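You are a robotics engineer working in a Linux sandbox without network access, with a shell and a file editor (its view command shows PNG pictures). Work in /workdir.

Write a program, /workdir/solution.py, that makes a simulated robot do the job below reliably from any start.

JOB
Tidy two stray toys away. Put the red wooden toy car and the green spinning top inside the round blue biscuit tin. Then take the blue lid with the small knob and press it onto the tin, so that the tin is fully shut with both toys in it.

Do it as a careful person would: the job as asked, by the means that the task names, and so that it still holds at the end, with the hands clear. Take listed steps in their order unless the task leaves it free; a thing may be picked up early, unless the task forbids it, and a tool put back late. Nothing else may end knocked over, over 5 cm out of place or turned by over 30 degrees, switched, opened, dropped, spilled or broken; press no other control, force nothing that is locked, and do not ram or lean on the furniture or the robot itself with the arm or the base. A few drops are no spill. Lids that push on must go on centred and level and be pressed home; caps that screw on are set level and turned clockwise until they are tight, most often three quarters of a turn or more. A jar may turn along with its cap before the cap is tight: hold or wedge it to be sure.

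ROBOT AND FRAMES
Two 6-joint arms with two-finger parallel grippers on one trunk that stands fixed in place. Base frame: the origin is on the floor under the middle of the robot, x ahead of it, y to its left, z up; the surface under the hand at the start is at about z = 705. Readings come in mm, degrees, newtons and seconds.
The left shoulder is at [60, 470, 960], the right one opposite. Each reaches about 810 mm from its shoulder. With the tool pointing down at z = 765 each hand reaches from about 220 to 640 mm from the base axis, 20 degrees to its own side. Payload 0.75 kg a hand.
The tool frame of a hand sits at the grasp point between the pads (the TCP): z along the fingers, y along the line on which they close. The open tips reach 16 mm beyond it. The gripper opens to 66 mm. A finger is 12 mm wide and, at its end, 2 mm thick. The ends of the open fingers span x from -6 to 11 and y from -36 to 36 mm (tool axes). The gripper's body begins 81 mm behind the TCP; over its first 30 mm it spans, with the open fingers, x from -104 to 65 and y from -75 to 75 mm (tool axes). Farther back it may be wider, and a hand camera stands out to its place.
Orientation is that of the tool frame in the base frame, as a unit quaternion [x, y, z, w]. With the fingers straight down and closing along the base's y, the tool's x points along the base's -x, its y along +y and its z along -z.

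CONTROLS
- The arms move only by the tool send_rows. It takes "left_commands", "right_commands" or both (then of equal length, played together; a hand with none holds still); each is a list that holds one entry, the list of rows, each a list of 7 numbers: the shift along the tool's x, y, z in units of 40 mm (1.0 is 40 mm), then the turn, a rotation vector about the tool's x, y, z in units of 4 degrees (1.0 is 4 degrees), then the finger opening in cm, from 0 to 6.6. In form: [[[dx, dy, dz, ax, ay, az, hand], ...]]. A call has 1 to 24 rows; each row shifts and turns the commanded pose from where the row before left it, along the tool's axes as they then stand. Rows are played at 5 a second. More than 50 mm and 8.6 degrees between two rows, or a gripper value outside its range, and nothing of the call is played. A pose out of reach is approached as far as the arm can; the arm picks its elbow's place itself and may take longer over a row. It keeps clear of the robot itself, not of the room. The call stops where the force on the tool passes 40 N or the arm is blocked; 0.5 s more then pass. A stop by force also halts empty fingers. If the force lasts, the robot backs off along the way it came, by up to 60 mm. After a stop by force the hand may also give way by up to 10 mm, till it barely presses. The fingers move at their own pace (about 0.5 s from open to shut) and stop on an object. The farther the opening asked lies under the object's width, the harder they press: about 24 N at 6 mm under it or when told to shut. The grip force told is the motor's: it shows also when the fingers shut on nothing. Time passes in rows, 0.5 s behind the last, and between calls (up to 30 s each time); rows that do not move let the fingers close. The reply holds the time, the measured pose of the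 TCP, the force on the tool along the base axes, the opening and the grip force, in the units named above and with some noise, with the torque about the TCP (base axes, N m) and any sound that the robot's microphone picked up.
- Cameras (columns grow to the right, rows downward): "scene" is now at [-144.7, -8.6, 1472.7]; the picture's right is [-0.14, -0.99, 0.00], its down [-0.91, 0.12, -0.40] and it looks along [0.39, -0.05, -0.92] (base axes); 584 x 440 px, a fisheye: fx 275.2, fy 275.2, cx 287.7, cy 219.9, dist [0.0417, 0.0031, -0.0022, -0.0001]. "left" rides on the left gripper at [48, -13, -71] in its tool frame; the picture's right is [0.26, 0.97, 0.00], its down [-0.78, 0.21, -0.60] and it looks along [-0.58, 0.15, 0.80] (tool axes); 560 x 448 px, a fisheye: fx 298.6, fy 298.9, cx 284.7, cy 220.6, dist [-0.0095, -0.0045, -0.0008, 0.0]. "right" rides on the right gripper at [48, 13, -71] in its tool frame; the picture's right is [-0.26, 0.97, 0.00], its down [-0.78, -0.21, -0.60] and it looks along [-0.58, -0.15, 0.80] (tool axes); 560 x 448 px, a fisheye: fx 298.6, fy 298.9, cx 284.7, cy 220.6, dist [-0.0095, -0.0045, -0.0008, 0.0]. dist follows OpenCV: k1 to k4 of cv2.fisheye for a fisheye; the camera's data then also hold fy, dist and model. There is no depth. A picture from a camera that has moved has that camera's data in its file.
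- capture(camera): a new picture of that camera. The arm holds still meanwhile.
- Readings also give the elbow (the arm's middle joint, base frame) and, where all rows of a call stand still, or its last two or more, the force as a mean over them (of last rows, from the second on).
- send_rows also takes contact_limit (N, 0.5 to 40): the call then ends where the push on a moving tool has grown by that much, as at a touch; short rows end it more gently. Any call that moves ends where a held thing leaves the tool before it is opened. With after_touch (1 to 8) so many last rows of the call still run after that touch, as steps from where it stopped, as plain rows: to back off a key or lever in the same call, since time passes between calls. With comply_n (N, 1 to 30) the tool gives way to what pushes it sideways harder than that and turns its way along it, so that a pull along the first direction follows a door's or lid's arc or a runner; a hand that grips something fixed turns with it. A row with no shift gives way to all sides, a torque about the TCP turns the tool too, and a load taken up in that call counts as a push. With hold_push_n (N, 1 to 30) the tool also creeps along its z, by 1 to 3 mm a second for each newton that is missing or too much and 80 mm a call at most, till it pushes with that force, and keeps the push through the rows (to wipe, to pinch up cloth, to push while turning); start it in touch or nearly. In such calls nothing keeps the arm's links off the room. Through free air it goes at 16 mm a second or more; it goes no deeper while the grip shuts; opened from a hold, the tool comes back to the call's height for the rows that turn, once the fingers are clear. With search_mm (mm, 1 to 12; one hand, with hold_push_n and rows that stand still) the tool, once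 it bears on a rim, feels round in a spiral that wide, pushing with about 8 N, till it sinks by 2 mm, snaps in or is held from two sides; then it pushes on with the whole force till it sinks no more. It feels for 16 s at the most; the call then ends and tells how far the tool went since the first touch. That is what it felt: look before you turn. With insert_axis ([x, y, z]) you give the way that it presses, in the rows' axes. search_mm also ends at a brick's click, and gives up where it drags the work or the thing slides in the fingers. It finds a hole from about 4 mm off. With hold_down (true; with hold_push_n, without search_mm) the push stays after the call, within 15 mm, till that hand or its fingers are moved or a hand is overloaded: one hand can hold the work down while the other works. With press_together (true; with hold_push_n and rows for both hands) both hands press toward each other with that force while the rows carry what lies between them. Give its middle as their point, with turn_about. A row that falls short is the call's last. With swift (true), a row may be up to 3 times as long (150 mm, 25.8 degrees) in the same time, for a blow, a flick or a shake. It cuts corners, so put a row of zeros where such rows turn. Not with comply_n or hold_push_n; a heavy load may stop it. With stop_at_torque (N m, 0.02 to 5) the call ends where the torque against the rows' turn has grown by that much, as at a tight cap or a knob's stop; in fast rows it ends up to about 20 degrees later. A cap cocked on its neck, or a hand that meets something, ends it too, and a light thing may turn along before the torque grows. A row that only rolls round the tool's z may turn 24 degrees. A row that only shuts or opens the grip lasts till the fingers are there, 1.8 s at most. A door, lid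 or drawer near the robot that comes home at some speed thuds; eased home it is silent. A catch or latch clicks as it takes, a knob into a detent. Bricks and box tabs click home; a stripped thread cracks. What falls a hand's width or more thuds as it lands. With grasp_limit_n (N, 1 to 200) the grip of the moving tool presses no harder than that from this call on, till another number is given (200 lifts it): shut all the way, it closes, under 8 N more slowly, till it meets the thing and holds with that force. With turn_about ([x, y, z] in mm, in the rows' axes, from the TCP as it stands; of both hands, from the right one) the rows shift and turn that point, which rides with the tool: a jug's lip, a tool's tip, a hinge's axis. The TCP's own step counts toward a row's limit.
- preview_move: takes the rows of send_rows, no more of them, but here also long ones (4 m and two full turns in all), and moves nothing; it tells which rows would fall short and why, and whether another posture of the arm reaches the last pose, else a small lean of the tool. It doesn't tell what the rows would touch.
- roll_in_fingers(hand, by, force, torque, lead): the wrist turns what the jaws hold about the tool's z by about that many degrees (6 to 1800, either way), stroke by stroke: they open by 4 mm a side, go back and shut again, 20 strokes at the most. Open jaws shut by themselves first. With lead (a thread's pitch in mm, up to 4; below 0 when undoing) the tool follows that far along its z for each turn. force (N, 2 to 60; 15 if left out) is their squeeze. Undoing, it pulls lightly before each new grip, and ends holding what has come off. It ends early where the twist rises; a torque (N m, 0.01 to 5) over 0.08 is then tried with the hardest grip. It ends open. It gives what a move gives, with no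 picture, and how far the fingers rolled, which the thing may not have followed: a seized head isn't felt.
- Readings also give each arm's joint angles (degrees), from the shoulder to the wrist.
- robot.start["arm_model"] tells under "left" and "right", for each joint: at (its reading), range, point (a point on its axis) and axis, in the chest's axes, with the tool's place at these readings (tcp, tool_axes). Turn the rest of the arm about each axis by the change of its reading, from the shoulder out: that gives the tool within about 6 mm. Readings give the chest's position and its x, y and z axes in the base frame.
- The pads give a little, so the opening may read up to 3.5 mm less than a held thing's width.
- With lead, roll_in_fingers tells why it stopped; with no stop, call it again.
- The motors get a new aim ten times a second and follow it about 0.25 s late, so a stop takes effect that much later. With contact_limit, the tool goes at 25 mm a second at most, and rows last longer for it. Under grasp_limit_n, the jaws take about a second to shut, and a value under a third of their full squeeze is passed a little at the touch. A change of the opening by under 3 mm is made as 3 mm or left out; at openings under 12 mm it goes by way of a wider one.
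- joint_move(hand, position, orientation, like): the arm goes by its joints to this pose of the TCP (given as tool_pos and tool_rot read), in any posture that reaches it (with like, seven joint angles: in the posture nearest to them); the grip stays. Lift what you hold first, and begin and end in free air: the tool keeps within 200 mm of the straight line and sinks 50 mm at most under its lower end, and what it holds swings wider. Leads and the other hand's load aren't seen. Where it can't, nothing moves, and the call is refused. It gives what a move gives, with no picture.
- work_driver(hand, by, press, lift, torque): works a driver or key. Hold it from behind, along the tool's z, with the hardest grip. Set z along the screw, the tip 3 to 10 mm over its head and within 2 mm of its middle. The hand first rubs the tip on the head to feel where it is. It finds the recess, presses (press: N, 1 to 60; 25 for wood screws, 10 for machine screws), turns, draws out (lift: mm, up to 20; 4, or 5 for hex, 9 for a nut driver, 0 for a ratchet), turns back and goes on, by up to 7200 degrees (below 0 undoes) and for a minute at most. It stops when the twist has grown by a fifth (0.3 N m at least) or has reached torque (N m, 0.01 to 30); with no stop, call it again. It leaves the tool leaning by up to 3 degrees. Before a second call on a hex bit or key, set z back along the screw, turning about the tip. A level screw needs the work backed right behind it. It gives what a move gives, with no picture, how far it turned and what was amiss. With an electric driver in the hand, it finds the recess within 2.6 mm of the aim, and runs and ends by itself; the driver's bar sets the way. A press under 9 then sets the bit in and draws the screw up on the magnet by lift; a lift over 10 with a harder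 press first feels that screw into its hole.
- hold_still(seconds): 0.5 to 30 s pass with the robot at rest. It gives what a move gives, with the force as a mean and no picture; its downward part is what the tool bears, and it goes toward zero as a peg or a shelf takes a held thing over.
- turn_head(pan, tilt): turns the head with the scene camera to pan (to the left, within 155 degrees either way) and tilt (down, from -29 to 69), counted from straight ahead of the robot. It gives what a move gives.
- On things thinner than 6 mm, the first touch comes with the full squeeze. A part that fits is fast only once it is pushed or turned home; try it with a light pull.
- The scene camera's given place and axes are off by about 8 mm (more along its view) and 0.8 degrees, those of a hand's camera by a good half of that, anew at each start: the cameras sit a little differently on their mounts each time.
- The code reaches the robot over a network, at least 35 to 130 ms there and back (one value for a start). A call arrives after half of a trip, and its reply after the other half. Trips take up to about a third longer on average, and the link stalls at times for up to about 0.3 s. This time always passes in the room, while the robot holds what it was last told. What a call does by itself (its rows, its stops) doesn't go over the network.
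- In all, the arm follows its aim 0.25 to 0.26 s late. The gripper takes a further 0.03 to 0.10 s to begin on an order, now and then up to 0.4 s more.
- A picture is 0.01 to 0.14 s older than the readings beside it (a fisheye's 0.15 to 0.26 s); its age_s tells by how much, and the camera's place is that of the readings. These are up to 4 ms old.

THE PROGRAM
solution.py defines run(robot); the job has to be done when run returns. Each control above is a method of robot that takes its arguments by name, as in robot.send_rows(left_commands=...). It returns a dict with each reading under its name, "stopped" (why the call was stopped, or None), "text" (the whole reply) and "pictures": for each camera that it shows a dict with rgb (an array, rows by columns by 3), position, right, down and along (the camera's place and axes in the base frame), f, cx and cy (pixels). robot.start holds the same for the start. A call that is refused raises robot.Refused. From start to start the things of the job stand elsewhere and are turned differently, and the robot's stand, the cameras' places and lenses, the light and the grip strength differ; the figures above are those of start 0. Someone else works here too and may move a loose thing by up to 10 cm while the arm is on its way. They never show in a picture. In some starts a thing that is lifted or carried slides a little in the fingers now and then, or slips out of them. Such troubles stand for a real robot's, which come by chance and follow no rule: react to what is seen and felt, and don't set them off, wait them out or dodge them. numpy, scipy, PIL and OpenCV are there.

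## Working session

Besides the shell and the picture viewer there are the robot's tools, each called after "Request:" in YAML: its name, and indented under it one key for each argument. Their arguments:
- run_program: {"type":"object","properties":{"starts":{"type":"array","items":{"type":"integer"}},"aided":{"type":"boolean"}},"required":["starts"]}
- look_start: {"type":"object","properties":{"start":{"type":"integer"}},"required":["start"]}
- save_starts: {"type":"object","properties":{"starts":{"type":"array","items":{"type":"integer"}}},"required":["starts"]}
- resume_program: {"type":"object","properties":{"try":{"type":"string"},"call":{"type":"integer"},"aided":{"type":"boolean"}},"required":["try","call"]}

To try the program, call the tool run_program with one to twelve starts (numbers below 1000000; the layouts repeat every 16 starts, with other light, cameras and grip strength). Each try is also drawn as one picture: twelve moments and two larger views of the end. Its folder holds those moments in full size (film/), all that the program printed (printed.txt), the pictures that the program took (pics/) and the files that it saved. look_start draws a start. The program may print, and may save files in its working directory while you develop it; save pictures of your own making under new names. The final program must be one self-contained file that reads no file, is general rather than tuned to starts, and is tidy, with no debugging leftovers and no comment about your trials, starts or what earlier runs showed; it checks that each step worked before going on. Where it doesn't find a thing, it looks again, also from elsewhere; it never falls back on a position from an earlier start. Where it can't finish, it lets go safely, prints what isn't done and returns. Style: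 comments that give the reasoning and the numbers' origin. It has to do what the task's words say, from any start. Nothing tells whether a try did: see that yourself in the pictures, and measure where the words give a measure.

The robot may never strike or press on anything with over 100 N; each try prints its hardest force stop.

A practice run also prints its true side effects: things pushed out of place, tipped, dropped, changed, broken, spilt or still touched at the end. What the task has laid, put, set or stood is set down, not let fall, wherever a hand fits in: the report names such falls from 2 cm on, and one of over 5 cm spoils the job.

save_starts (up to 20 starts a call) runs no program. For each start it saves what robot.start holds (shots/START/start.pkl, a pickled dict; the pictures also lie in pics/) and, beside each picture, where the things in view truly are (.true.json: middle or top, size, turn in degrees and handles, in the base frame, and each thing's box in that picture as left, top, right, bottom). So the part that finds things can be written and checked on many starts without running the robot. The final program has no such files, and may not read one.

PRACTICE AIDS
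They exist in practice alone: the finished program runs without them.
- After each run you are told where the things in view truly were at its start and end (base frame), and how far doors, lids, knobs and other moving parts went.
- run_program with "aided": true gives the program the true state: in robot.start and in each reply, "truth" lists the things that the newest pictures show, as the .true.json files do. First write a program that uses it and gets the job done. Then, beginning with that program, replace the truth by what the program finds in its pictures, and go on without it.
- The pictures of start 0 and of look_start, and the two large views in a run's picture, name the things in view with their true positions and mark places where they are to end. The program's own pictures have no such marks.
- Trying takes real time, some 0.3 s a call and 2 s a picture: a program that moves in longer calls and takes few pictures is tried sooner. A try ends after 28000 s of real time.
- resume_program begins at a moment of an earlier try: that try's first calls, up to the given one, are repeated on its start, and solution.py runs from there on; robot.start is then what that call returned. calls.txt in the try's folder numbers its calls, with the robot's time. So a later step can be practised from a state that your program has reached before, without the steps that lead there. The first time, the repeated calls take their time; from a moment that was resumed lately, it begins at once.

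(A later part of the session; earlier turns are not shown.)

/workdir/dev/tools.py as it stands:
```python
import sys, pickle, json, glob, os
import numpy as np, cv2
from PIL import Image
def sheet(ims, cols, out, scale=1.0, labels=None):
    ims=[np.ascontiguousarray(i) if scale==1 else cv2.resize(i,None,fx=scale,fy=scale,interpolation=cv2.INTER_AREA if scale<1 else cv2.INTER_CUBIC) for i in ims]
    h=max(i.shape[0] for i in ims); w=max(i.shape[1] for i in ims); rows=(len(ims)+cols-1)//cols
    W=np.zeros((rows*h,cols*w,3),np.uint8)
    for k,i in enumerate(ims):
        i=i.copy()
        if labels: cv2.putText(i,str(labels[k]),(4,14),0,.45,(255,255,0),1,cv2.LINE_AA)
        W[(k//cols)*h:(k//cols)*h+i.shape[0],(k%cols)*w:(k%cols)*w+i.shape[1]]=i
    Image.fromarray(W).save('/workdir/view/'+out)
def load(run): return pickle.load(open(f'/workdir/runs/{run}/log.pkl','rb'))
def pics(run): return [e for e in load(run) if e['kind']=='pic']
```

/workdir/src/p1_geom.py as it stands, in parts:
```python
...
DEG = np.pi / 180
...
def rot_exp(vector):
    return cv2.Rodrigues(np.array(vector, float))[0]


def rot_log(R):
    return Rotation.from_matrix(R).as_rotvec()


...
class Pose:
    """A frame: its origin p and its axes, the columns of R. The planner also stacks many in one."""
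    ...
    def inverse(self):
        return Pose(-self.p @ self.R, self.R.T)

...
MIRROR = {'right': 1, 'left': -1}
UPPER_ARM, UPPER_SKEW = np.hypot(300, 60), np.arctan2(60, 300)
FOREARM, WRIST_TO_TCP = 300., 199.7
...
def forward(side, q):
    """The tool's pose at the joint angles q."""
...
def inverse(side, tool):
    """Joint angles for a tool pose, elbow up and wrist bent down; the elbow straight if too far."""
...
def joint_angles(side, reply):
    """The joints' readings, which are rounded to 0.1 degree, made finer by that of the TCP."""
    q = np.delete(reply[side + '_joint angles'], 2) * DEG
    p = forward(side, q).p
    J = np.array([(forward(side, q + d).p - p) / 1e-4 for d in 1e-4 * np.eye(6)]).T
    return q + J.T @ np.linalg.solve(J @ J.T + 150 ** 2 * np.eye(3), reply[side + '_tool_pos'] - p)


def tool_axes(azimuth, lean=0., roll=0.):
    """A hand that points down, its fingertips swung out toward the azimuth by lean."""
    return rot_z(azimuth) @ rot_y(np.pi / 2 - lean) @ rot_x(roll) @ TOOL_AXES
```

Request:
run_program:
  starts: [1,4,5,6]
  aided: true

```text
start 1: the program ran to its end; ended at 223 s after 124 calls; force stops 0; side effects: none; picture: runs/012_start1/film.png
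truly, at the start (base frame, mm): toy car middle [438.0, 84.0, 736.0], turned 165.0 degrees; biscuit tin middle [330.0, -80.0, 747.0], turned -90.0 degrees; spinning top middle [483.0, -77.0, 728.0], turned 167.0 degrees; front wheels of the red toy car middle [403.0, 93.0, 721.0], turned to -0.0 degrees (shut 0.0, open 360.0); rear wheels of the red toy car middle [473.0, 75.0, 721.0], turned to -0.0 degrees (shut 0.0, open 360.0); lid middle [400.0, -300.0, 722.0], turned -90.0 degrees; green hexagon block middle [608.0, -299.0, 724.0], turned -39.0 degrees; blue cylinder block middle [608.0, -193.0, 724.0], turned -73.0 degrees; yellow triangle block middle [635.0, -243.0, 724.0], turned -56.0 degrees; blue stacking ring middle [585.0, -70.0, 714.0], turned -90.0 degrees; red cube block middle [630.0, -140.0, 721.0], turned -90.0 degrees; glockenspiel mallet middle [512.0, -470.0, 713.0], turned -90.0 degrees; rear wheels of the blue toy car middle [360.0, -538.0, 721.0], turned to 0.0 degrees (shut 0.0, open 360.0); toy glockenspiel middle [600.0, -470.0, 718.0], turned -90.0 degrees; toy car middle [360.0, -574.0, 736.0], turned -90.0 degrees; green stacking ring middle [665.0, -15.0, 714.0], turned -90.0 degrees
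truly, at the end (base frame, mm): biscuit tin middle [331.0, -80.0, 747.0], turned -90.0 degrees; toy car middle [360.0, -574.0, 736.0], turned -90.0 degrees; rear wheels of the blue toy car middle [360.0, -538.0, 721.0], turned to 0.0 degrees (shut 0.0, open 360.0); front wheels of the blue toy car middle [360.0, -610.0, 721.0], turned to 0.0 degrees (shut 0.0, open 360.0); glockenspiel mallet middle [512.0, -470.0, 713.0], turned -90.0 degrees; toy glockenspiel middle [600.0, -470.0, 718.0], turned -90.0 degrees; sponge middle [535.0, -685.0, 721.0]; lid middle [331.0, -80.0, 793.0], turned -62.0 degrees; green hexagon block middle [608.0, -299.0, 724.0], turned -39.0 degrees; middle birch drawer middle [381.0, -278.0, 591.0], slid to 0.0 (shut 0.0, open 304.0)
truly, parts that move: front wheels of the red toy car turns from 0 (shut) to 360 (open) degrees: -0 at the start, -2.2 to -0 on the way, -1.7 at the end; rear wheels of the red toy car turns from 0 (shut) to 360 (open) degrees: -0 at the start, -0.9 to 17.9 on the way, 15.8 at the end; rear wheels of the blue toy car turns from 0 (shut) to 360 (open) degrees: 0 at the start, 0 to 0 on the way, 0 at the end; front wheels of the blue toy car turns from 0 (shut) to 360 (open) degrees: 0 at the start, 0 to 0 on the way, 0 at the end; middle birch drawer slides from 0 (shut) to 304 (open) mm: 0 at the start, 0 to 0 on the way, 0 at the end; top grey drawer slides from 0 (shut) to 296 (open) mm: 0 at the start, 0 to 0 on the way, 0 at the end; left birch drawer slides from 0 (shut) to 304 (open) mm: 0 at the start, 0 to 0 on the way, 0 at the end; shape sorter lid turns from 0 (shut) to 115 (open) degrees: -0 at the start, -0 to -0 on the way, -0 at the end
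[111] !!  snap
[122] end [1.1 -0.3 72.4] [0.4 -0.1] 0.77 True TRUE [0. 0. 46.] tilt 0

start 4: the program ran to its end; ended at 304 s after 182 calls; force stops 1, the hardest at 40 N; side effects: none; picture: runs/012_start4/film.png
truly, at the start (base frame, mm): toy car middle [474.0, 109.0, 736.0], turned -56.0 degrees; biscuit tin middle [382.0, -113.0, 747.0], turned 6.0 degrees; spinning top middle [585.0, -30.0, 728.0], turned 92.0 degrees; rear wheels of the red toy car middle [454.0, 139.0, 721.0], turned to -0.0 degrees (shut 0.0, open 360.0); front wheels of the red toy car middle [494.0, 79.0, 721.0], turned to -0.0 degrees (shut 0.0, open 360.0); lid middle [450.0, -350.0, 722.0], turned -90.0 degrees; rear wheels of the blue toy car middle [410.0, -588.0, 721.0], turned to 0.0 degrees (shut 0.0, open 360.0); left birch drawer middle [431.0, 94.0, 591.0], slid to 0.0 (shut 0.0, open 304.0); green hexagon block middle [658.0, -349.0, 724.0], turned -39.0 degrees; blue cylinder block middle [658.0, -243.0, 724.0], turned -73.0 degrees
truly, at the end (base frame, mm): biscuit tin middle [383.0, -113.0, 747.0], turned 6.0 degrees; rear wheels of the blue toy car middle [410.0, -588.0, 721.0], turned to 0.0 degrees (shut 0.0, open 360.0); toy car middle [410.0, -624.0, 736.0], turned -90.0 degrees; front wheels of the blue toy car middle [410.0, -660.0, 721.0], turned to 0.0 degrees (shut 0.0, open 360.0); glockenspiel mallet middle [562.0, -520.0, 713.0], turned -90.0 degrees; lid middle [383.0, -113.0, 793.0], turned -60.0 degrees; top grey drawer middle [424.0, 536.0, 567.0], slid to 0.0 (shut 0.0, open 296.0); middle birch drawer middle [431.0, -328.0, 591.0], slid to 0.0 (shut 0.0, open 304.0); toy glockenspiel middle [650.0, -520.0, 718.0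], turned -90.0 degrees
truly, parts that move: rear wheels of the red toy car turns from 0 (shut) to 360 (open) degrees: -0 at the start, -363.9 to -0 on the way, -349.2 at the end; front wheels of the red toy car turns from 0 (shut) to 360 (open) degrees: -0 at the start, -340.3 to 8.5 on the way, -283.8 at the end; rear wheels of the blue toy car turns from 0 (shut) to 360 (open) degrees: 0 at the start, 0 to 0 on the way, 0 at the end; left birch drawer slides from 0 (shut) to 304 (open) mm: 0 at the start, 0 to 0 on the way, 0 at the end; front wheels of the blue toy car turns from 0 (shut) to 360 (open) degrees: 0 at the start, 0 to 0 on the way, 0 at the end; middle birch drawer slides from 0 (shut) to 304 (open) mm: 0 at the start, 0 to 0 on the way, 0 at the end; top grey drawer slides from 0 (shut) to 296 (open) mm: 0 at the start, 0 to 0 on the way, 0 at the end; shape sorter lid turns from 0 (shut) to 115 (open) degrees: -0 at the start, -0 to -0 on the way, -0 at the end
[44] !! stopped in row 6 (left hand): the force on the tool passed its limit at 40 N (the readings are from af
Trying again: stopped in row 6 (left hand): the force on the tool passed its limit at 40 N (the readings are f
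Trying again: the red car is not where it was.
[172] !!  snap
[180] end [0.7 1.2 71.4] [-0.5 1.3] 0.73 True TRUE [0. 0. 46.] tilt 0

start 5: the program ran to its end; ended at 584 s after 277 calls; force stops 0; side effects: none; picture: runs/012_start5/film.png
truly, at the start (base frame, mm): toy car middle [425.0, 210.0, 736.0], turned -6.0 degrees; biscuit tin middle [335.0, -109.0, 747.0], turned -178.0 degrees; spinning top middle [539.0, -31.0, 728.0], turned 1.0 degrees; lid middle [400.0, -350.0, 722.0], turned -90.0 degrees; rear wheels of the red toy car middle [389.0, 214.0, 721.0], turned to -0.0 degrees (shut 0.0, open 360.0); front wheels of the red toy car middle [461.0, 206.0, 721.0], turned to -0.0 degrees (shut 0.0, open 360.0); blue cylinder block middle [608.0, -243.0, 724.0], turned -73.0 degrees; blue stacking ring middle [585.0, -120.0, 714.0], turned -90.0 degrees; green hexagon block middle [608.0, -349.0, 724.0], turned -39.0 degrees; red cube block middle [630.0, -190.0, 721.0], turned -90.0 degrees; yellow triangle block middle [635.0, -293.0, 724.0], turned -56.0 degrees
truly, at the end (base frame, mm): toy car middle [341.0, -87.0, 740.0], turned 170.0 degrees; biscuit tin middle [335.0, -109.0, 747.0], turned -178.0 degrees; spinning top middle [539.0, -31.0, 728.0], turned 1.0 degrees; rear wheels of the blue toy car middle [360.0, -588.0, 721.0], turned to 0.0 degrees (shut 0.0, open 360.0); toy car middle [360.0, -624.0, 736.0], turned -90.0 degrees; lid middle [400.0, -350.0, 722.0], turned -90.0 degrees; front wheels of the blue toy car middle [360.0, -660.0, 721.0], turned to 0.0 degrees (shut 0.0, open 360.0); glockenspiel mallet middle [512.0, -520.0, 713.0], turned -90.0 degrees; toy glockenspiel middle [600.0, -520.0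, 718.0], turned -90.0 degrees; green hexagon block middle [608.0, -349.0, 724.0], turned -39.0 degrees; sponge middle [535.0, -735.0, 721.0]; yellow triangle block middle [635.0, -293.0, 724.0], turned -56.0 degrees
truly, parts that move: rear wheels of the red toy car turns from 0 (shut) to 360 (open) degrees: -0 at the start, -10 to -0 on the way, -7.8 at the end; front wheels of the red toy car turns from 0 (shut) to 360 (open) degrees: -0 at the start, -7.2 to -0 on the way, -1.8 at the end; rear wheels of the blue toy car turns from 0 (shut) to 360 (open) degrees: 0 at the start, 0 to 0 on the way, 0 at the end; front wheels of the blue toy car turns from 0 (shut) to 360 (open) degrees: 0 at the start, 0 to 0 on the way, 0 at the end; middle birch drawer slides from 0 (shut) to 304 (open) mm: 0 at the start, 0 to 0 on the way, 0 at the end; top grey drawer slides from 0 (shut) to 296 (open) mm: 0 at the start, 0 to 0 on the way, 0 at the end; left birch drawer slides from 0 (shut) to 304 (open) mm: 0 at the start, 0 to 0 on the way, 0 at the end; shape sorter lid turns from 0 (shut) to 115 (open) degrees: -0 at the start, -0 to -0 on the way, -0 at the end
Trying again: the green top is not where it was.
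Trying again: the green top is not where it was.
Trying again: the green top is not where it was.
Trying again: the green top is not where it was.
Trying again: the green top is not where it was.
Trying again: the green top is not where it was.
Trying again: the green top is not where it was.
Trying again: the green top is not where it was.
Trying again: the green top is not where it was.
Trying again: the green top is not where it was.
Trying again: the green top is not where it was.
Trying again: the green top is not where it was.
Trying again: the green top is not where it was.
Trying again: the green top is not where it was.
Trying again: the green top is not where it was.
Trying again: the green top is not where it was.
Trying again: the green top is not where it was.
Trying again: the green top is not where it was.
Trying again: the green top is not where it was.
Not done: the green top is not in the tin, the tin is not shut (too many setbacks).

start 6: the program ran to its end; ended at 486 s after 257 calls; force stops 1, the hardest at 40 N; side effects: none; picture: runs/012_start6/film.png
truly, at the start (base frame, mm): toy car middle [345.0, 43.0, 736.0], turned -33.0 degrees; biscuit tin middle [330.0, -130.0, 747.0], turned -90.0 degrees; spinning top middle [500.0, -80.0, 728.0], turned -74.0 degrees; lid middle [400.0, -350.0, 722.0], turned -90.0 degrees; rear wheels of the red toy car middle [315.0, 63.0, 721.0], turned to -0.0 degrees (shut 0.0, open 360.0); green hexagon block middle [608.0, -349.0, 724.0], turned -39.0 degrees; front wheels of the red toy car middle [375.0, 23.0, 721.0], turned to -0.0 degrees (shut 0.0, open 360.0); blue cylinder block middle [608.0, -243.0, 724.0], turned -73.0 degrees; yellow triangle block middle [635.0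, -293.0, 724.0], turned -56.0 degrees; glockenspiel mallet middle [512.0, -520.0, 713.0], turned -90.0 degrees; rear wheels of the blue toy car middle [360.0, -588.0, 721.0], turned to 0.0 degrees (shut 0.0, open 360.0); toy glockenspiel middle [600.0, -520.0, 718.0], turned -90.0 degrees; red cube block middle [630.0, -190.0, 721.0], turned -90.0 degrees; toy car middle [360.0, -624.0, 736.0], turned -90.0 degrees; blue stacking ring middle [585.0, -120.0, 714.0], turned -90.0 degrees; middle birch drawer middle [381.0, -328.0, 591.0], slid to 0.0 (shut 0.0, open 304.0)
truly, at the end (base frame, mm): biscuit tin middle [331.0, -131.0, 747.0], turned -90.0 degrees; rear wheels of the blue toy car middle [360.0, -588.0, 721.0], turned to 0.0 degrees (shut 0.0, open 360.0); toy car middle [360.0, -624.0, 736.0], turned -90.0 degrees; front wheels of the blue toy car middle [360.0, -660.0, 721.0], turned to 0.0 degrees (shut 0.0, open 360.0); glockenspiel mallet middle [512.0, -520.0, 713.0], turned -90.0 degrees; lid middle [331.0, -131.0, 793.0], turned -59.0 degrees; toy glockenspiel middle [600.0, -520.0, 718.0], turned -90.0 degrees; green hexagon block middle [608.0, -349.0, 724.0], turned -39.0 degrees; middle birch drawer middle [381.0, -328.0, 591.0], slid to 0.0 (shut 0.0, open 304.0); sponge middle [535.0, -735.0, 721.0]; yellow triangle block middle [635.0, -293.0, 724.0], turned -56.0 degrees
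truly, parts that move: rear wheels of the red toy car turns from 0 (shut) to 360 (open) degrees: -0 at the start, -305.7 to -0 on the way, -304.9 at the end; front wheels of the red toy car turns from 0 (shut) to 360 (open) degrees: -0 at the start, -295.6 to -0 on the way, -288.4 at the end; rear wheels of the blue toy car turns from 0 (shut) to 360 (open) degrees: 0 at the start, 0 to 0 on the way, 0 at the end; middle birch drawer slides from 0 (shut) to 304 (open) mm: 0 at the start, 0 to 0 on the way, 0 at the end; front wheels of the blue toy car turns from 0 (shut) to 360 (open) degrees: 0 at the start, 0 to 0 on the way, 0 at the end; top grey drawer slides from 0 (shut) to 296 (open) mm: 0 at the start, 0 to 0 on the way, 0 at the end; shape sorter lid turns from 0 (shut) to 115 (open) degrees: -0 at the start, -0 to -0 on the way, -0 at the end; left birch drawer slides from 0 (shut) to 304 (open) mm: 0 at the start, 0 to 0 on the way, 0 at the end
Trying again: the red car is not where it was.
Trying again: the red car would not stay still over the tin.
[156] !! stopped in row 4 (right hand): the held thing left the tool; the commanded pose is now the measured o
Trying again: stopped in row 4 (right hand): the held thing left the tool; the commanded pose is now the measu
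[202] !! stopped in row 1 (right hand): the force on the tool passed its limit at 40 N (the readings are from 
Trying again: stopped in row 1 (right hand): the force on the tool passed its limit at 40 N (the readings are 
[248] !!  snap
[255] end [-1.2 -1.5 71.4] [-1.4 -0.] 0.72 True TRUE [0. 0. 46.] tilt 0
```

```bash
cd /workdir && for s in 1 4 6; do echo == $s; cut -c1-170 runs/012_start$s/dbg.txt | grep -v "press"; done; echo == 5; head -32 runs/012_start5/dbg.txt | cut -c1-170
```

```text
== 1
[4] scene the tin (([339.6, -77.7, 745.6]), (0.88)) err [9.6 2.3]
[4] scene the lid (([407.7, -299.6, 710.6]), (1.0)) err [7.7 0.4]
[4] scene the red car (([451.8, 87.9, 737.2]), (0.94)) err [13.8 3.9]
[4] scene the green top (([495. , -73.4, 728.]), (0.71)) err [12. 3.6]
[27] calibration [0.97, 0.98, 0.98]
[27] survey 18 err [1.2 5.3] err [4.5 5.5]
[30] locate the tin [331.2 -74.7 746.9] (([331.3, -74.7, 746.9]), (0.95)) err [1.3 5.3]
[33] locate the red car [451.8 87.9 737.2] (([436.8, 91.3, 740.8]), (0.8)) err [-1.2 7.3]
[36] last look (([1.1, 0.6, -4.1]), 1, (0.83))
[40] gripped left 37.4 [1.8 -0.4 -1.3] lean 0
[43] held [-1.7 -2.3 1.4] [-1.9 1.3 2.1] 0.82 37.4
[43] place 3 (0, ([-25.6, 16.5, 3.5]))
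[48] held [0.2 -0.9 -0.2] [-0.3 -0.7 -0.7] 0.83 37.4
[48] tin [0.4 1.3 -0.6] 0.57 slid 1.5
[50] held [0.6 -0. -1.] [0. -0.6 -0.4] 0.84 37.4
[50] tin [-0.4 2.1 -1.8] 0.4 slid 1.6
[53] down [-0.5 -1. 0.7] [-16.4 32.1 2.5]
[59] locate the tin [331.3 -74.7 746.9] (([331.1, -74.7, 747.]), (0.98)) err [1.1 5.3]
[59] in tin the red car [-24.1 12.4 25.] (([-24.7, 11.8, 38.]), (0.96))
[61] locate the green top [495. -73.4 728.] (([484.4, -68.9, 724.6]), (0.85)) err [1.4 8.1]
[64] last look (([-0. , 0.3, 1.7]), 0, (0.88))
[68] gripped right 48.2 [0.8 1.2 -0.7] lean 0
[71] held [-0.2 0.8 -0.1] [-0.6 3.9 2.2] 0.68 48.0
[71] place 4 (15, ([48.3, -1.2, 30.5]))
[76] held [0.6 0.2 -0.4] [0.1 -0.7 -0.3] 0.64 48.0
[76] tin [-1.2 0.8 -0.2] 0.94 slid 1.3
[78] held [-0.8 0.4 -0.9] [1. 2.6 -0.3] 0.7 48.0
[78] tin [-1.4 0.9 -0.8] 0.39 slid 2.5
[81] down [0.4 1.2 1.1] [-8.3 -10.5 6.1]
[86] locate the tin [331.1 -74.7 747.] (([331.1, -74.8, 746.7]), (0.96)) err [1.1 5.2]
[86] in tin the red car [-23.8 12.6 25.] (([-24.7, 11.6, 37.8]), (0.98))
[86] in tin the green top [56.1 1.2 25.] None
[88] locate the lid [404.5 -294.5 711.5] (([404.7, -294.3, 711.4]), (1.0)) err [4.7 5.7]
[91] last look (([0.6, 1.1, 0.7]), 1, (1.0))
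[95] gripped right 18.7 [1.9 1.8 0.6] lean 0
[98] held [0.2 1.4 0.3] [-0.2 0. 0.] 0.45 18.7
[103] held [0.3 0.6 -0.] [-0.3 -0. -0.] 0.7 18.7
[103] tin [-0. 0.4 3.2] 0.97 err [1. 5.8]
[106] held [-0.2 0.1 -0.3] [0.1 -0. 0.] 0.65 18.7
[106] tin [0.2 0.1 2.2] 0.99 err [1.3 5.3]
[106] offset [-1. 0.2 96.3] kin [-1.1 0.5 98.7] TRUE [-1. -1. 72.] tilt 1
[111] !!  snap
[113] held [-1.1 0.2 -0.5] [-0.9 -0.6 0.] 0.55 18.7
[113] low [-1.3 1.8 72.] [-0.1 1.] [-9. -8. 6.7] TRUE [0. 0. 46.] tilt 0
[122] end [1.1 -0.3 72.4] [0.4 -0.1] 0.77 True TRUE [0. 0. 46.] tilt 0
== 4
[4] scene the tin (([380.5, -118.9, 756.1]), (0.96)) err [-1.5 -5.9]
[4] scene the lid (([454.7, -361.6, 715.2]), (1.0)) err [ 4.7 -11.6]
[4] scene the red car (([484.7, 103.8, 729.]), (0.94)) err [10.7 -5.2]
[4] scene the green top (([593. , -38.3, 719.5]), (0.71)) err [8. -8.3]
[27] calibration [0.95, 0.97, 0.99]
[27] survey 17 err [2.2 2.5] err [4.5 2.9]
[30] locate the tin [384.2 -110.5 746.9] (([383.7, -110.8, 746.8]), (1.0)) err [1.7 2.2]
[33] locate the red car [484.7 103.8 729.] (([475.9, 112.5, 738.7]), (0.97)) err [1.9 3.5]
[36] last look (([-1.4, 1. , -0.9]), 1, (0.82))
[40] gripped left 37.2 [-0.4 0.5 -1.1] lean 13
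[43] held [-0.1 -0.4 1.3] [-0.7 -0.1 0.1] 0.79 37.2
[43] place 15 (25, ([-40. , -10.6, 20.4]))
[44] !! stopped in row 6 (left hand): the force on the tool passed its limit at 40 N (the readings are from after the stop); the commanded pose is now the measured one 
Trying again: stopped in row 6 (left hand): the force on the tool passed its limit at 40 N (the readings are from after the stop); the commanded pose is now the measured 
[61] locate the tin [383.7 -110.8 746.8] (([383.8, -110.8, 746.7]), (1.0)) err [1.8 2.2]
[64] locate the red car [476.5 112.5 740.9] (([478.5, 111.8, 739.5]), (0.93)) err [1.5 3.8]
[67] last look None
Trying again: the red car is not where it was.
[74] locate the tin [383.8 -110.8 746.7] (([384.1, -110. , 746.9]), (1.0)) err [2.1 3.]
[79] locate the red car [478.5 111.8 739.5] (([432.8, 193.8, 740.1]), (0.96)) err [0.8 3.8]
[82] last look (([-0.2, 0.4, -1.1]), 1, (0.8))
[86] gripped left 37.2 [-0.7 0.9 -1.3] lean 13
[89] held [-0.2 -0.2 0.4] [-0.5 -0.1 -0.4] 0.76 37.2
[89] place 15 (25, ([-40.1, -10.4, 20.6]))
[94] held [1.1 1. -0.3] [0.1 -0.4 0.3] 0.88 37.2
[94] tin [-0.1 1.7 -1.3] 0.35 slid 1.7
[96] held [-0.5 -0.5 0.5] [-0.1 0.1 0.] 0.9 37.2
[96] tin [-0.4 2.9 -0.8] 0.46 slid 0.8
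[99] down [0.7 -2.4 2.] [5.1 -7.2 2.9]
[105] locate the tin [384.1 -110. 746.9] (([384. , -110.3, 746.9]), (1.0)) err [2. 2.7]
[105] in tin the red car [-33.1 -2.3 25.] (([-35.9, -3. , 35.9]), (0.94))
[107] locate the green top [593. -38.3 719.5] (([584.4, -25.4, 725.1]), (0.9)) err [-0.6 4.6]
[110] last look (([-1.8, -1.2, -0.6]), 5, (0.87))
[114] gripped right 45.3 [0. 0.8 -1.] lean 39
[117] held [-1. -2.7 0.8] [0.1 5.2 8.8] 0.69 45.3
[117] place 3 (0, ([30.3, 16.2, 38.1]))
[122] held [1.3 -0.4 0.8] [0. -0.3 0.2] 0.72 45.3
[122] tin [-1.3 -0.8 -0.2] 0.99 slid 1.8
[125] held [-0.4 -0.4 -0.8] [1.1 -0.8 0.3] 0.62 45.3
[125] tin [-1.8 -0.8 -0.4] 0.76 slid 1.5
[128] down [1.5 1. 2.9] [-11.2 -11.2 6.3]
[134] locate the tin [384. -110.3 746.9] (([383.7, -110.9, 746.7]), (1.0)) err [1.7 2.1]
[134] in tin the red car [-33.2 -2.6 25.] (([-36.1, -3. , 36.3]), (0.95))
[134] in tin the green top [45. 16.1 25.] (([41.3, 10.7, 21.4]), (0.87))
[136] locate the lid [454.5 -347.1 711.5] (([455.1, -347.6, 710.3]), (1.0)) err [5.1 2.4]
[139] last look (([-0. , 1.8, 0.5]), 1, (0.98))
[143] gripped right 18.6 [-0.2 1.3 0.3] lean 0
[146] held [-0.6 2.9 0.2] [-0.6 -0.2 0.] 0.34 18.6
[155] held [0.7 -1.3 0.4] [0.5 -0.1 -0.] 0.66 18.6
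[155] tin [0.3 0. 2.9] 0.95 err [2. 2.3]
[162] held [-0.1 -0.2 -0.2] [0.2 -0. -0.] 0.63 18.6
[162] tin [-0. -0.2 2.3] 0.96 err [1.8 1.9]
[162] offset [-1. -0.6 93.7] kin [-1. -0.4 95.7] TRUE [0. -1. 70.] tilt 1
[169] held [0. 0.7 -0.4] [-0.2 -0.3 0.] 0.55 18.6
[169] low [-0.4 1.9 72.8] [0.3 0.3] [-2.3 -1.4 7.6] TRUE [1. 0. 47.] tilt 1
[172] !!  snap
[180] end [0.7 1.2 71.4] [-0.5 1.3] 0.73 True TRUE [0. 0. 46.] tilt 0
== 6
[4] scene the tin (([342.2, -125.6, 760.6]), (0.83)) err [12.2 4.4]
[4] scene the lid (([417. , -348.2, 721.7]), (1.0)) err [17. 1.8]
[4] scene the red car (([375.2, 49.7, 722.6]), (0.92)) err [30.2 6.7]
[4] scene the green top (([532.1, -76.2, 711.8]), (0.81)) err [32.1 3.8]
[27] calibration [0.72, 0.97, 0.97]
[27] survey 18 err [2.8 -5.9] err [-3.3 -7.9]
[30] locate the tin [332.8 -135.9 746.9] (([333.4, -135.1, 746.8]), (0.91)) err [3.4 -5.1]
[33] locate the red car [375.2 49.7 722.6] (([348. , 38.8, 738.3]), (0.98)) err [3. -4.2]
[37] last look (([-63.6, 46. , 0.1]), 1, (0.95))
Trying again: the red car is not where it was.
[43] locate the tin [333.4 -135.1 746.8] (([333. , -136.5, 746.5]), (0.9)) err [3. -6.5]
[46] locate the red car [284.1 84.7 738.4] (([279.8, 83.2, 739.]), (0.96)) err [2.8 -3.8]
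[50] last look (([4.7, 0.2, -0.5]), 1, (0.89))
[57] gripped right 37.4 [-4.4 -6. -8.6] lean 9
[60] held [-1.8 0.5 4.2] [3.6 -1.3 3.7] 0.48 37.4
[60] place 4 (5, ([-16. , -24.1, 4.8]))
[65] held [-1.3 1.3 -0.6] [-0.8 1. -0.9] 0.58 37.4
[65] tin [-0.8 1. 0.3] 0.56 slid 2.7
[68] held [1.8 5.7 -0.5] [2.7 -1.9 -4.5] 0.6 37.4
[68] tin [-3.7 3.1 0.] 0.08 slid 10.3
[68] place 3 (10, ([-15.4, 33.1, 4.6]))
[73] held [-0. 0.7 -0.5] [0.1 0.1 0.1] 0.55 37.4
[73] tin [0. 0. 0.] 0.0 slid 1.1
[78] locate the tin [333. -136.5 746.5] (([332.2, -136.3, 746.8]), (0.76)) err [2.2 -6.3]
[79] place 3 (5, ([-8.9, 33.9, 5.6]))
[83] held [ 3.6 1.3 -10.9] [1.5 -7.3 -1.2] 0.6 37.4
[83] tin [0. 0. 0.] 0.0 slid 19.1
[88] locate the tin [332.2 -136.3 746.8] (([332.7, -137.2, 747.1]), (0.73)) err [2.7 -7.2]
[89] place 2 (5, ([9.1, 34.1, 3.5]))
[93] held [-0.4 -0.3 -1.] [0.5 -1.1 0.8] 0.66 37.4
[93] tin [-0.8 1.2 -0.] 0.1 slid 2.7
[98] locate the tin [332.7 -137.2 747.1] (([332.7, -136.2, 747.]), (0.76)) err [2.7 -6.2]
Trying again: the red car would not stay still over the tin.
[111] locate the tin [332.7 -136.2 747.] (([333.2, -136.5, 746.6]), (0.93)) err [3.2 -6.5]
[114] locate the red car [283.1 80.4 738.7] (([279.9, 76.7, 738.4]), (0.97)) err [3.9 -4.3]
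[118] last look (([4.1, 0.1, -0.5]), 0, (0.87))
[125] gripped right 37.4 [0.8 2.7 4.3] lean 0
[128] held [2.1 1. 3.3] [0.9 0.1 -0.6] 0.68 37.4
[128] place 2 (0, ([-15.4, 23.3, 3.]))
[133] held [0.1 -1.1 -0.4] [-0.5 -0.5 -0.2] 0.64 37.4
[133] tin [-1.2 -0.4 0.1] 0.3 slid 1.3
[135] held [-0.3 -0.2 0.2] [0.2 0.2 0.] 0.64 37.4
[135] tin [-1.1 -1.3 0.9] 0.39 slid 0.5
[138] down [1.4 2.3 2.7] [-7.9 -9.4 7.3]
[144] locate the tin [333.2 -136.5 746.6] (([333.2, -136.2, 746.3]), (0.91)) err [3.2 -6.2]
[144] in tin the red car [-11.5 28.9 25.] (([-12.4, 25. , 37.8]), (0.98))
[146] locate the green top [532.1 -76.2 711.8] (([505. , -89.1, 723.9]), (0.88)) err [5. -9.1]
[149] last look (([-0.7, -0.6, 1.7]), 0, (0.83))
[155] gripped right 48.5 [3.3 0.9 5.1] lean 2
[156] !! stopped in row 4 (right hand): the held thing left the tool; the commanded pose is now the measured one 
Trying again: stopped in row 4 (right hand): the held thing left the tool; the commanded pose is now the measured one.
[162] locate the tin [333.2 -136.2 746.3] (([332.9, -136.1, 746.5]), (0.92)) err [2.9 -6.1]
[162] in tin the red car [-11.3 28.6 25.] (([-12.7, 24.7, 38.5]), (0.99))
[164] locate the green top [504.9 -88.7 699.3] (([510.6, -100.1, 723.9]), (0.86)) err [5.6 -9.1]
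[167] last look (([-1.5, -0.8, 2.]), 1, (0.84))
[173] gripped right 48.6 [1.5 0.9 0.8] lean 12
[176] held [0.4 1.5 0.3] [-0.3 -2.5 4.8] 0.81 48.5
[176] place 3 (10, ([31.4, -22.1, 27.]))
[181] held [0.1 0.9 0.3] [0.1 0.1 0.3] 0.86 48.5
[181] tin [-0.6 -0.3 0.6] 0.36 slid 1.2
[183] held [0.4 -1.1 -0.7] [-0.1 -0.1 -0.1] 0.74 48.5
[183] tin [0.3 -0.8 0.2] 0.15 slid 1.4
[186] down [0.9 1.9 2.9] [-7.2 -8. 11.6]
[191] locate the tin [332.9 -136.1 746.5] (([332.9, -135.7, 746.7]), (0.92)) err [2.9 -5.7]
[191] in tin the red car [-11.3 28.9 25.] (([-12.5, 25.1, 37.6]), (0.98))
[191] in tin the green top [36.3 -33.3 25.] (([41.8, -36.5, 20.4]), (0.86))
[193] locate the lid [396.7 -357.9 711.5] (([396.7, -358.1, 712.]), (1.0)) err [-3.3 -8.1]
[196] last look (([0.7, 0.5, 0.5]), 1, (1.0))
[202] !! stopped in row 1 (right hand): the force on the tool passed its limit at 40 N (the readings are from after the stop); the commanded pose is now the measured one 
Trying again: stopped in row 1 (right hand): the force on the tool passed its limit at 40 N (the readings are from after the stop); the commanded pose is now the measured
[207] locate the lid [397.4 -357.6 712.4] (([398. , -359.7, 712.1]), (1.0)) err [-3. -7.7]
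[210] last look (([0.4, 0.3, 0.5]), 1, (0.98))
[214] gripped right 18.6 [0.4 0.5 1.3] lean 0
[217] held [2.4 1.4 0.6] [-0.6 1. 0.] 0.35 18.6
[222] held [-4.5 -2.4 -1.3] [0.9 -1.9 0.] 0.6 18.6
[222] tin [-1.1 -0.4 1.5] 1.0 err [1.6 -6.]
[228] held [0.7 0.7 0.4] [-0.3 0.3 -0.] 0.58 18.6
[228] tin [-1. -0. 1.6] 0.98 err [1.7 -5.7]
[228] offset [2.8 0.8 96.4] kin [1.7 0.7 98.3] TRUE [4. 0. 73.] tilt 1
[235] held [-1.1 -0.4 -0.2] [-2.2 2.2 -0.2] 0.49 18.6
[235] low [-0.7 1.6 78.2] [3.1 3.1] [-5.1 -7. 15.5] TRUE [3. 1. 52.] tilt 4
[241] held [0.5 0.7 -0.1] [0.7 -1.2 -0.2] 0.5 18.8
[241] low [-1.2 0.9 76.7] [2.4 2.8] [-5.6 -5.9 14.9] TRUE [2. 1. 51.] tilt 3
[247] held [1.5 0.2 -0.] [2.1 -2.4 0.] 0.5 18.6
[247] low [-1.5 -0.2 72.7] [0.5 1.] [-8. -7.3 9.5] TRUE [1. 0. 47.] tilt 1
[248] !!  snap
[255] end [-1.2 -1.5 71.4] [-1.4 -0.] 0.72 True TRUE [0. 0. 46.] tilt 0
== 5
[4] scene the tin (([342.5, -109.9, 760.1]), (0.98)) err [7.5 -0.9]
[4] scene the lid (([411.4, -356.2, 718.8]), (1.0)) err [11.4 -6.2]
[4] scene the red car (([448.3, 213.1, 730.6]), (0.87)) err [23.3 3.1]
[4] scene the green top None
[27] calibration [0.82, 0.94, 0.97]
[27] survey 18 err [-1. -5.5] err [-4.9 -6.5]
[30] locate the tin [334. -114.5 746.9] (([334.6, -113.1, 747.2]), (1.0)) err [-0.4 -4.1]
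[33] locate the red car [448.3 213.1 730.6] (([425.9, 203.5, 739.2]), (0.96)) err [0.9 -6.5]
[36] last look (([0.4, 0.5, 1.1]), 1, (0.88))
[42] gripped left 37.4 [-1.9 0.2 -2.] lean 13
[45] held [-0.2 -0.4 0.8] [-0.2 -0.3 0.1] 0.85 37.4
[45] place 7 (15, ([4.5, 19.3, 4.6]))
[49] held [1.1 0.4 -0.1] [0. -0.2 0.1] 0.75 37.4
[49] tin [-0.9 -1.2 -0.8] 0.55 slid 1.2
[51] held [-0.2 -0.1 -0.1] [-0.2 0.4 -0.1] 0.75 37.4
[51] tin [-1.5 -0.3 -0.6] 0.29 slid 0.6
[54] down [2.1 -1. 2.3] [-4. 9.1 5.9]
[63] locate the tin [334.6 -113.1 747.2] (([334.3, -114.4, 747.2]), (1.0)) err [-0.7 -5.4]
[63] in tin the red car [11.6 26.6 25.] (([6.7, 22.7, 37.1]), (0.96))
[67] locate the green top [340. 0. 705.] None
[71] locate the green top [520. 0. 705.] (([539.3, -39.2, 726.2]), (0.99)) err [0.3 -8.2]
[74] last look None
Trying again: the green top is not where it was.
[80] locate the tin [334.3 -114.4 747.2] (([333.5, -114.8, 746.8]), (1.0)) err [-1.5 -5.8]
[80] in tin the red car [11.4 26.5 25.] (([6.3, 22.4, 38.1]), (0.93))
[82] locate the green top [539.3 -39.2 726.2] (([539.4, -39. , 725.8]), (0.91)) err [0.4 -8.]
[85] last look None
Trying again: the green top is not where it was.
[91] locate the tin [333.5 -114.8 746.8] (([332.3, -115. , 746.7]), (1.0)) err [-2.7 -6.]
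[91] in tin the red car [11.4 27. 25.] (([6.6, 22.7, 37.1]), (0.95))
[93] locate the green top [539.4 -39. 725.8] (([539.5, -38.8, 725.9]), (0.91)) err [0.5 -7.8]
[96] last look None
```

```bash
cd /workdir && cat > dev/t_force.py <<'EOF'
import sys; sys.path.insert(0,'/workdir/dev')
from dv import *
rows=[]
for run in sys.argv[1:]:
    for e in load(run):
        if e['kind']!='call' or e['name']!='send_rows': continue
        side=list(e['kw'])[0].split('_')[0]; r=e['r']
        q=np.delete(r[side+'_joint angles'],2); F=np.array(r[side+'_contact_force'])
        rows.append((q[2]-11.3,np.linalg.norm(F),side=='left',q[4]))
        if r['stopped']: print(run,e['call'],side,q,F,r[side+'_tool_pos'],r['stopped'][:70])
rows=np.array(rows)
for lo,hi in ((0,16),(16,20),(20,25),(25,30),(30,35),(35,40),(40,50),(50,70),(70,180)):
    m=(rows[:,0]>=lo)&(rows[:,0]<hi)
    if m.any(): print(lo,hi,m.sum(),np.percentile(rows[m,1],[50,90,100]))
EOF
python dev/t_force.py 010_start0 012_start1 012_start4 012_start5 012_start6
cat > dev/t_track.py <<'EOF'
import sys; sys.path.insert(0,'/workdir/dev')
from dv import *
run,a,b=sys.argv[1],int(sys.argv[2]),int(sys.argv[3])
d=pickle.load(open(f'/workdir/shots/{int(run.split("start")[1])%16}/start.pkl','rb'))
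aim={s:forward(s,joint_angles(s,d)) for s in MIRROR}
for e in load(run):
    if e['kind']!='call' or e['name']!='send_rows': continue
    side=list(e['kw'])[0].split('_')[0]; r=e['r']; rows=e['kw'][side+'_commands'][0]
    for row in rows: aim[side]=aim[side]@Pose(np.array(row[:3])*40,rot_exp(np.array(row[3:6])*4*DEG))
    q=joint_angles(side,r)
    if a<=e['call']<=b:
        np.set_printoptions(precision=2)
        print(e['call'],side[0],len(rows),'tcp',np.array(r[side+'_tool_pos']),'q',np.round(q/DEG,1),'cmd-q',(inverse(side,aim[side])-q)/DEG,'F',np.array(r[side+'_contact_force']))
    if r['stopped']: aim[side]=forward(side,q)
EOF
python dev/t_track.py 012_start6 47 59; python dev/t_track.py 012_start6 194 203;  python dev/t_track.py 012_start4 41 48
```

```text
012_start4 44 left [43.6 59.  31.8  3.5 97.8 17.8] [ 6.5 -7.3  2.7] [455.9, 76.4, 862.1] stopped in row 6 (left hand): the force on the tool passed its limit a
012_start6 156 right [ 43.3  61.8  44.9  -3.8  68.8 121.4] [19.2 18.1  0.6] [502.1, -70.5, 764.4] stopped in row 4 (right hand): the held thing left the tool; the comma
012_start6 202 right [ 20.4  29.2 118.6  -2.5  30.6  -1.6] [-3.3 -0.3  1.2] [402.9, -347.1, 739.2] stopped in row 1 (right hand): the force on the tool passed its limit 
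0 16 8 [15.4 26.4 33.2]
16 20 25 [11.8 34.9 36.2]
20 25 33 [15.1 37.1 40.2]
25 30 97 [25.6 35.9 37.7]
30 35 66 [10.6 34.2 38.5]
35 40 64 [ 9.8 32.2 38.4]
40 50 42 [ 9.7 25.8 30. ]
50 70 49 [16.6 22.4 26.3]
70 180 357 [13.2 18.9 33.4]
47 l 14 tcp [303.6 475.3 981.3] q [ -1.  -18.1 124.2  -0.3  76.3  -3. ] cmd-q [ 0.84 -0.53 -0.21 -1.28  0.37  1.39] F [11.9 -1.3  2. ]
48 r 21 tcp [280.4  85.7 863.3] q [66.9 60.8 27.6  4.5 89.7 97.9] cmd-q [ 0.18 -0.26 -0.05  0.92  0.05  0.46] F [ -9.1 -20.9   0.8]
49 r 6 tcp [275.   90.9 784.8] q [67.1 64.1 36.3  5.9 77.  97.2] cmd-q [ 0.29 -1.09  2.59  0.96 -1.34 -0.21] F [3.2 5.1 4.5]
51 r 4 tcp [274.2  89.3 764.9] q [67.  65.5 37.4  6.5 74.8 96.1] cmd-q [-0.07 -0.99  1.82  1.09 -1.02 -0.44] F [ -6.4 -15.2   3.1]
52 r 2 tcp [278.3  90.6 768.2] q [66.6 65.6 36.6  6.7 75.  95.6] cmd-q [ 0.1  -0.98  1.15  0.88 -0.66  0.06] F [ -6.3 -12.8   4. ]
53 r 6 tcp [275.8  93.5 746.1] q [66.9 68.3 35.4  6.7 73.3 95.8] cmd-q [ 0.4  -1.05  1.66  0.85 -1.01  0.22] F [-10.7 -27.    4.4]
54 r 4 tcp [271.6  89.9 735.2] q [67.2 68.7 36.6  6.7 72.6 95.9] cmd-q [ 0.41 -0.86  1.39  0.85 -0.82  0.24] F [-10.  -26.7   5.2]
55 r 2 tcp [273.9  97.6 740.8] q [67.3 69.4 34.2  6.5 72.8 96.3] cmd-q [ 0.27 -1.32  2.12  1.04 -1.09 -0.16] F [ 4.8 10.3  1.5]
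56 r 2 tcp [268.5  86.7 728.9] q [67.3 69.1 37.2  6.7 72.6 96.2] cmd-q [-0.02 -2.97  1.32  1.04 -0.84 -0.06] F [13.4 32.6 -8.7]
57 r 5 tcp [268.7  86.9 729.4] q [67.3 69.  37.2  6.8 72.6 96.3] cmd-q [ 0.02 -2.89  1.28  0.96 -0.85 -0.16] F [ 6.  14.6 -1.8]
58 r 4 tcp [268.5  86.4 744.8] q [67.3 67.  38.2  6.8 73.5 96.6] cmd-q [-0.01 -3.2   0.88  0.94  0.09 -0.09] F [ 10.3  24.6 -10.8]
59 r 8 tcp [267.7  86.  869.8] q [67.3 59.  30.   6.6 89.5 99.1] cmd-q [-0.04 -1.07 -1.42  0.87  0.74  0.12] F [-4.4 -9.4 -5.7]
194 r 3 tcp [ 400.6 -348.3  877.3] q [ 20.6   9.4 114.9  -2.   54.   -1.9] cmd-q [ 0.19  0.95 -0.09 -0.72 -0.08  1.  ] F [-13.   -4.   -0.9]
195 r 6 tcp [ 396.6 -348.1  783.7] q [ 20.8  21.7 119.4  -2.5  38.   -0.7] cmd-q [-0.05  1.49  0.06 -0.47 -0.62  0.1 ] F [ 2.1 -0.6  5.6]
197 r 4 tcp [ 401.2 -346.2  767.8] q [ 20.7  24.7 118.6  -2.4  35.7  -1.3] cmd-q [-0.12  1.48 -0.54 -0.51 -0.7   0.01] F [-9.4 -4.3  5.9]
198 r 6 tcp [ 399.3 -346.2  742.1] q [ 20.7  28.7 118.7  -2.3  31.7  -1.6] cmd-q [-0.2   1.33 -0.14 -0.72 -0.58  0.32] F [-1.9 -1.3  6.5]
199 r 3 tcp [ 401.3 -345.3  739.3] q [ 20.7  29.3 118.4  -2.3  31.2  -1.6] cmd-q [-0.29  1.58 -0.49 -0.93 -0.88  0.69] F [-11.5  -3.6   8.8]
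200 r 2 tcp [ 401.8 -345.3  739. ] q [ 20.7  29.3 118.5  -2.4  30.9  -1.4] cmd-q [-0.38  1.8   0.28 -1.03 -0.82  0.49] F [ 2.2  3.1 14.6]
201 r 2 tcp [ 401.8 -345.2  738.9] q [ 20.7  29.2 118.6  -2.4  30.6  -1.4] cmd-q [-0.47  2.06  0.16 -1.03 -0.58  0.49] F [ 4.3  4.3 18.3]
202 r 5 tcp [ 402.9 -347.1  739.2] q [ 20.4  29.2 118.6  -2.5  30.6  -1.6] cmd-q [-0.16  2.11  0.17 -0.93 -0.57  0.69] F [-3.3 -0.3  1.2]
203 r 5 tcp [ 403.1 -348.6  739.1] q [ 20.2  29.2 118.6  -2.6  30.6  -1.9] cmd-q [ 0.2  -0.01 -0.03  0.1  -0.01  0.3 ] F [2.5 2.3 0. ]
41 l 4 tcp [468.8 114.1 746.5] q [ 40.9  66.4  39.9   0.5  86.7 -10.6] cmd-q [ 0.01 -2.93  1.78 -0.43 -0.8   0.08] F [ 21.7 -17.5 -10.2]
42 l 8 tcp [468.7 114.5 866.6] q [ 40.9  59.9  29.8   0.3 104.2 -11.1] cmd-q [-0.01 -3.1   2.12 -0.46 -1.13 -0.25] F [ 2.5 -2.1 -7.5]
44 l 24 tcp [455.9  76.4 862.1] q [43.6 59.  31.8  3.5 97.8 17.8] cmd-q [ 13.85  -3.7    4.11  17.03 -28.99 145.62] F [ 6.5 -7.3  2.7]
45 l 5 tcp [455.9  76.6 861.7] q [43.6 59.  31.8  3.5 97.8 17.8] cmd-q [ 0.01 -0.03 -0.02  0.01 -0.   -0.  ] F [ 5.9 -5.9  1.5]
46 l 2 tcp [454.9  80.  872. ] q [ 43.5  58.8  30.3   3.2 100.3  17.8] cmd-q [ 0.09 -1.26  0.33 -0.15 -0.48 -0.26] F [ 0.6 -0.6 -4.1]
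47 l 6 tcp [473.  109.  882.7] q [ 41.   57.3  31.3   0.5 101.8 -11.7] cmd-q [-0.13 -1.54 -0.78 -0.18  0.45 -0.31] F [ 30.3 -26.4  -0.7]
48 l 7 tcp [474.1 110.9 777.3] q [ 40.8  63.3  39.8   0.4  88.1 -11.6] cmd-q [-0.07  0.68 -0.    0.07 -0.34  0.49] F [-10.4   7.4   3.1]
```

```bash
cd /workdir
cat > dev/t_dyn.py <<'EOF'
import sys; sys.path.insert(0,'/workdir/dev')
from dv import *
from scipy.optimize import least_squares
np.set_printoptions(precision=2)
def series(run,side):
    d=pickle.load(open(f'/workdir/shots/{int(run.split("start")[1])%16}/start.pkl','rb'))
    q0=joint_angles(side,d); aim=forward(side,q0); first=aim; out=[]
    for e in load(run):
        if e['kind']!='call' or e['name']!='send_rows' or side+'_commands' not in e['kw']: continue
        r=e['r']
        if r['stopped']: break
        A=[]
        for row in e['kw'][side+'_commands'][0]: aim=aim@Pose(np.array(row[:3])*40,rot_exp(np.array(row[3:6])*4*DEG)); A.append(aim)
        out.append((Pose([a.p for a in A],[a.R for a in A]),joint_angles(side,r),e['call'],np.array(r[side+'_contact_force'])))
    return q0,first,out,d
def lever(side,q):
    q=np.atleast_2d(q); el=UPPER_ARM*np.sin(q[:,1]+UPPER_SKEW); fa=FOREARM*np.cos(q[:,1]+q[:,2]-np.pi/2); h=100*np.cos(q[:,1]+q[:,2]-np.pi/2+q[:,4])
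    return np.c_[0*el,(el*1.0+fa*.55+h*.4)/450,(fa*.55+h*.4)/170,0*el,h/100,0*el]
def predict(side,q0,first,S,x):
    Rm=rot_exp(x[3:6]*DEG); f0,f1,s1=x[6:12],x[12:18],x[18:24]; q=q0; res=[];cm=[]
    for A,qm,call,F in S:
        C=inverse(side,Pose((A.p-first.p)@Rm.T+first.p+x[:3],Rm@A.R)); L=lever(side,C)
        for c,l in zip(C,L):
            f=abs(f0+f1*abs(l))*DEG; s=s1*l*DEG; q=np.clip(q,c+s-f,c+s+f)
        res.append((qm-q)/DEG); cm.append((C[-1]-qm)/DEG); q=qm
    return np.array(res),np.array(cm)
if __name__=='__main__':
  for run in sys.argv[1:]:
    for side in MIRROR:
        q0,first,S,d=series(run,side); S=S[:70]
        x0=np.r_[np.zeros(6),.1,.6,.3,.1,.1,.1,np.zeros(12)]
        o=least_squares(lambda x:np.r_[predict(side,q0,first,S,x)[0].ravel(),.01*(x-x0)],x0,loss='soft_l1',f_scale=.2,max_nfev=25)
        x=o.x; r,cm=predict(side,q0,first,S,x)
        print(run,side,len(S),'shift',x[:3],'turn',x[3:6],'| start tilt',rot_log(tool_axes(0)@first.R.T)/DEG)
        print('   f0',x[6:12],'f1',x[[13,14,16]],'sag',x[[19,20,22]],'rms',r.std(0))
EOF
python dev/t_dyn.py 012_start6 012_start1 012_start5
```

```text
012_start6 right 70 shift [1.4  0.6  5.33] turn [ 0.41 -1.07 -0.06] | start tilt [ 0.12 -0.54 -0.15]
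   f0 [ 0.2   0.88 -0.52  0.08  0.16  0.16] f1 [0.35 1.04 0.19] sag [1.65 0.39 1.63] rms [0.15 0.4  0.81 0.13 0.47 0.23]
012_start6 left 21 shift [0.05 0.05 0.13] turn [-0.41 -0.12  0.01] | start tilt [-0.79 -0.42  0.1 ]
   f0 [-0.    0.59  0.23 -0.    0.12  0.  ] f1 [-0.01 -0.07 -0.05] sag [0.08 0.12 0.12] rms [0.38 0.36 0.6  0.5  0.51 0.54]
012_start1 right 57 shift [0.02 0.29 7.69] turn [ 0.45 -0.92  0.07] | start tilt [ 0.37 -0.61 -0.05]
   f0 [0.24 0.95 0.12 0.09 0.22 0.2 ] f1 [0.26 0.26 0.57] sag [ 1.82  0.31 -1.02] rms [0.14 0.27 0.3  0.2  0.23 0.2 ]
012_start1 left 30 shift [ 0.43 -0.09 13.79] turn [-1.24 -0.99 -0.15] | start tilt [-0.66 -0.57  0.16]
   f0 [ 0.15  0.72  0.26 -0.06  0.03  0.2 ] f1 [0.51 0.1  1.1 ] sag [ 2.11  0.36 -0.3 ] rms [0.11 0.25 0.27 0.11 0.22 0.18]
012_start5 right 70 shift [-0.06  0.09  6.01] turn [ 0.74 -0.84 -0.04] | start tilt [ 0.39 -0.45 -0.27]
   f0 [ 0.14  0.7  -0.26  0.18  0.15  0.19] f1 [0.71 0.82 0.51] sag [1.74 0.31 0.53] rms [0.09 0.25 0.43 0.17 0.29 0.25]
012_start5 left 32 shift [-0.7   2.11  9.84] turn [-1.16 -0.71  0.01] | start tilt [-0.66 -0.36  0.1 ]
   f0 [0.14 0.78 0.28 0.07 0.19 0.11] f1 [0.65 0.18 0.25] sag [2.07 0.22 0.46] rms [0.12 0.3  0.38 0.16 0.22 0.25]
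```

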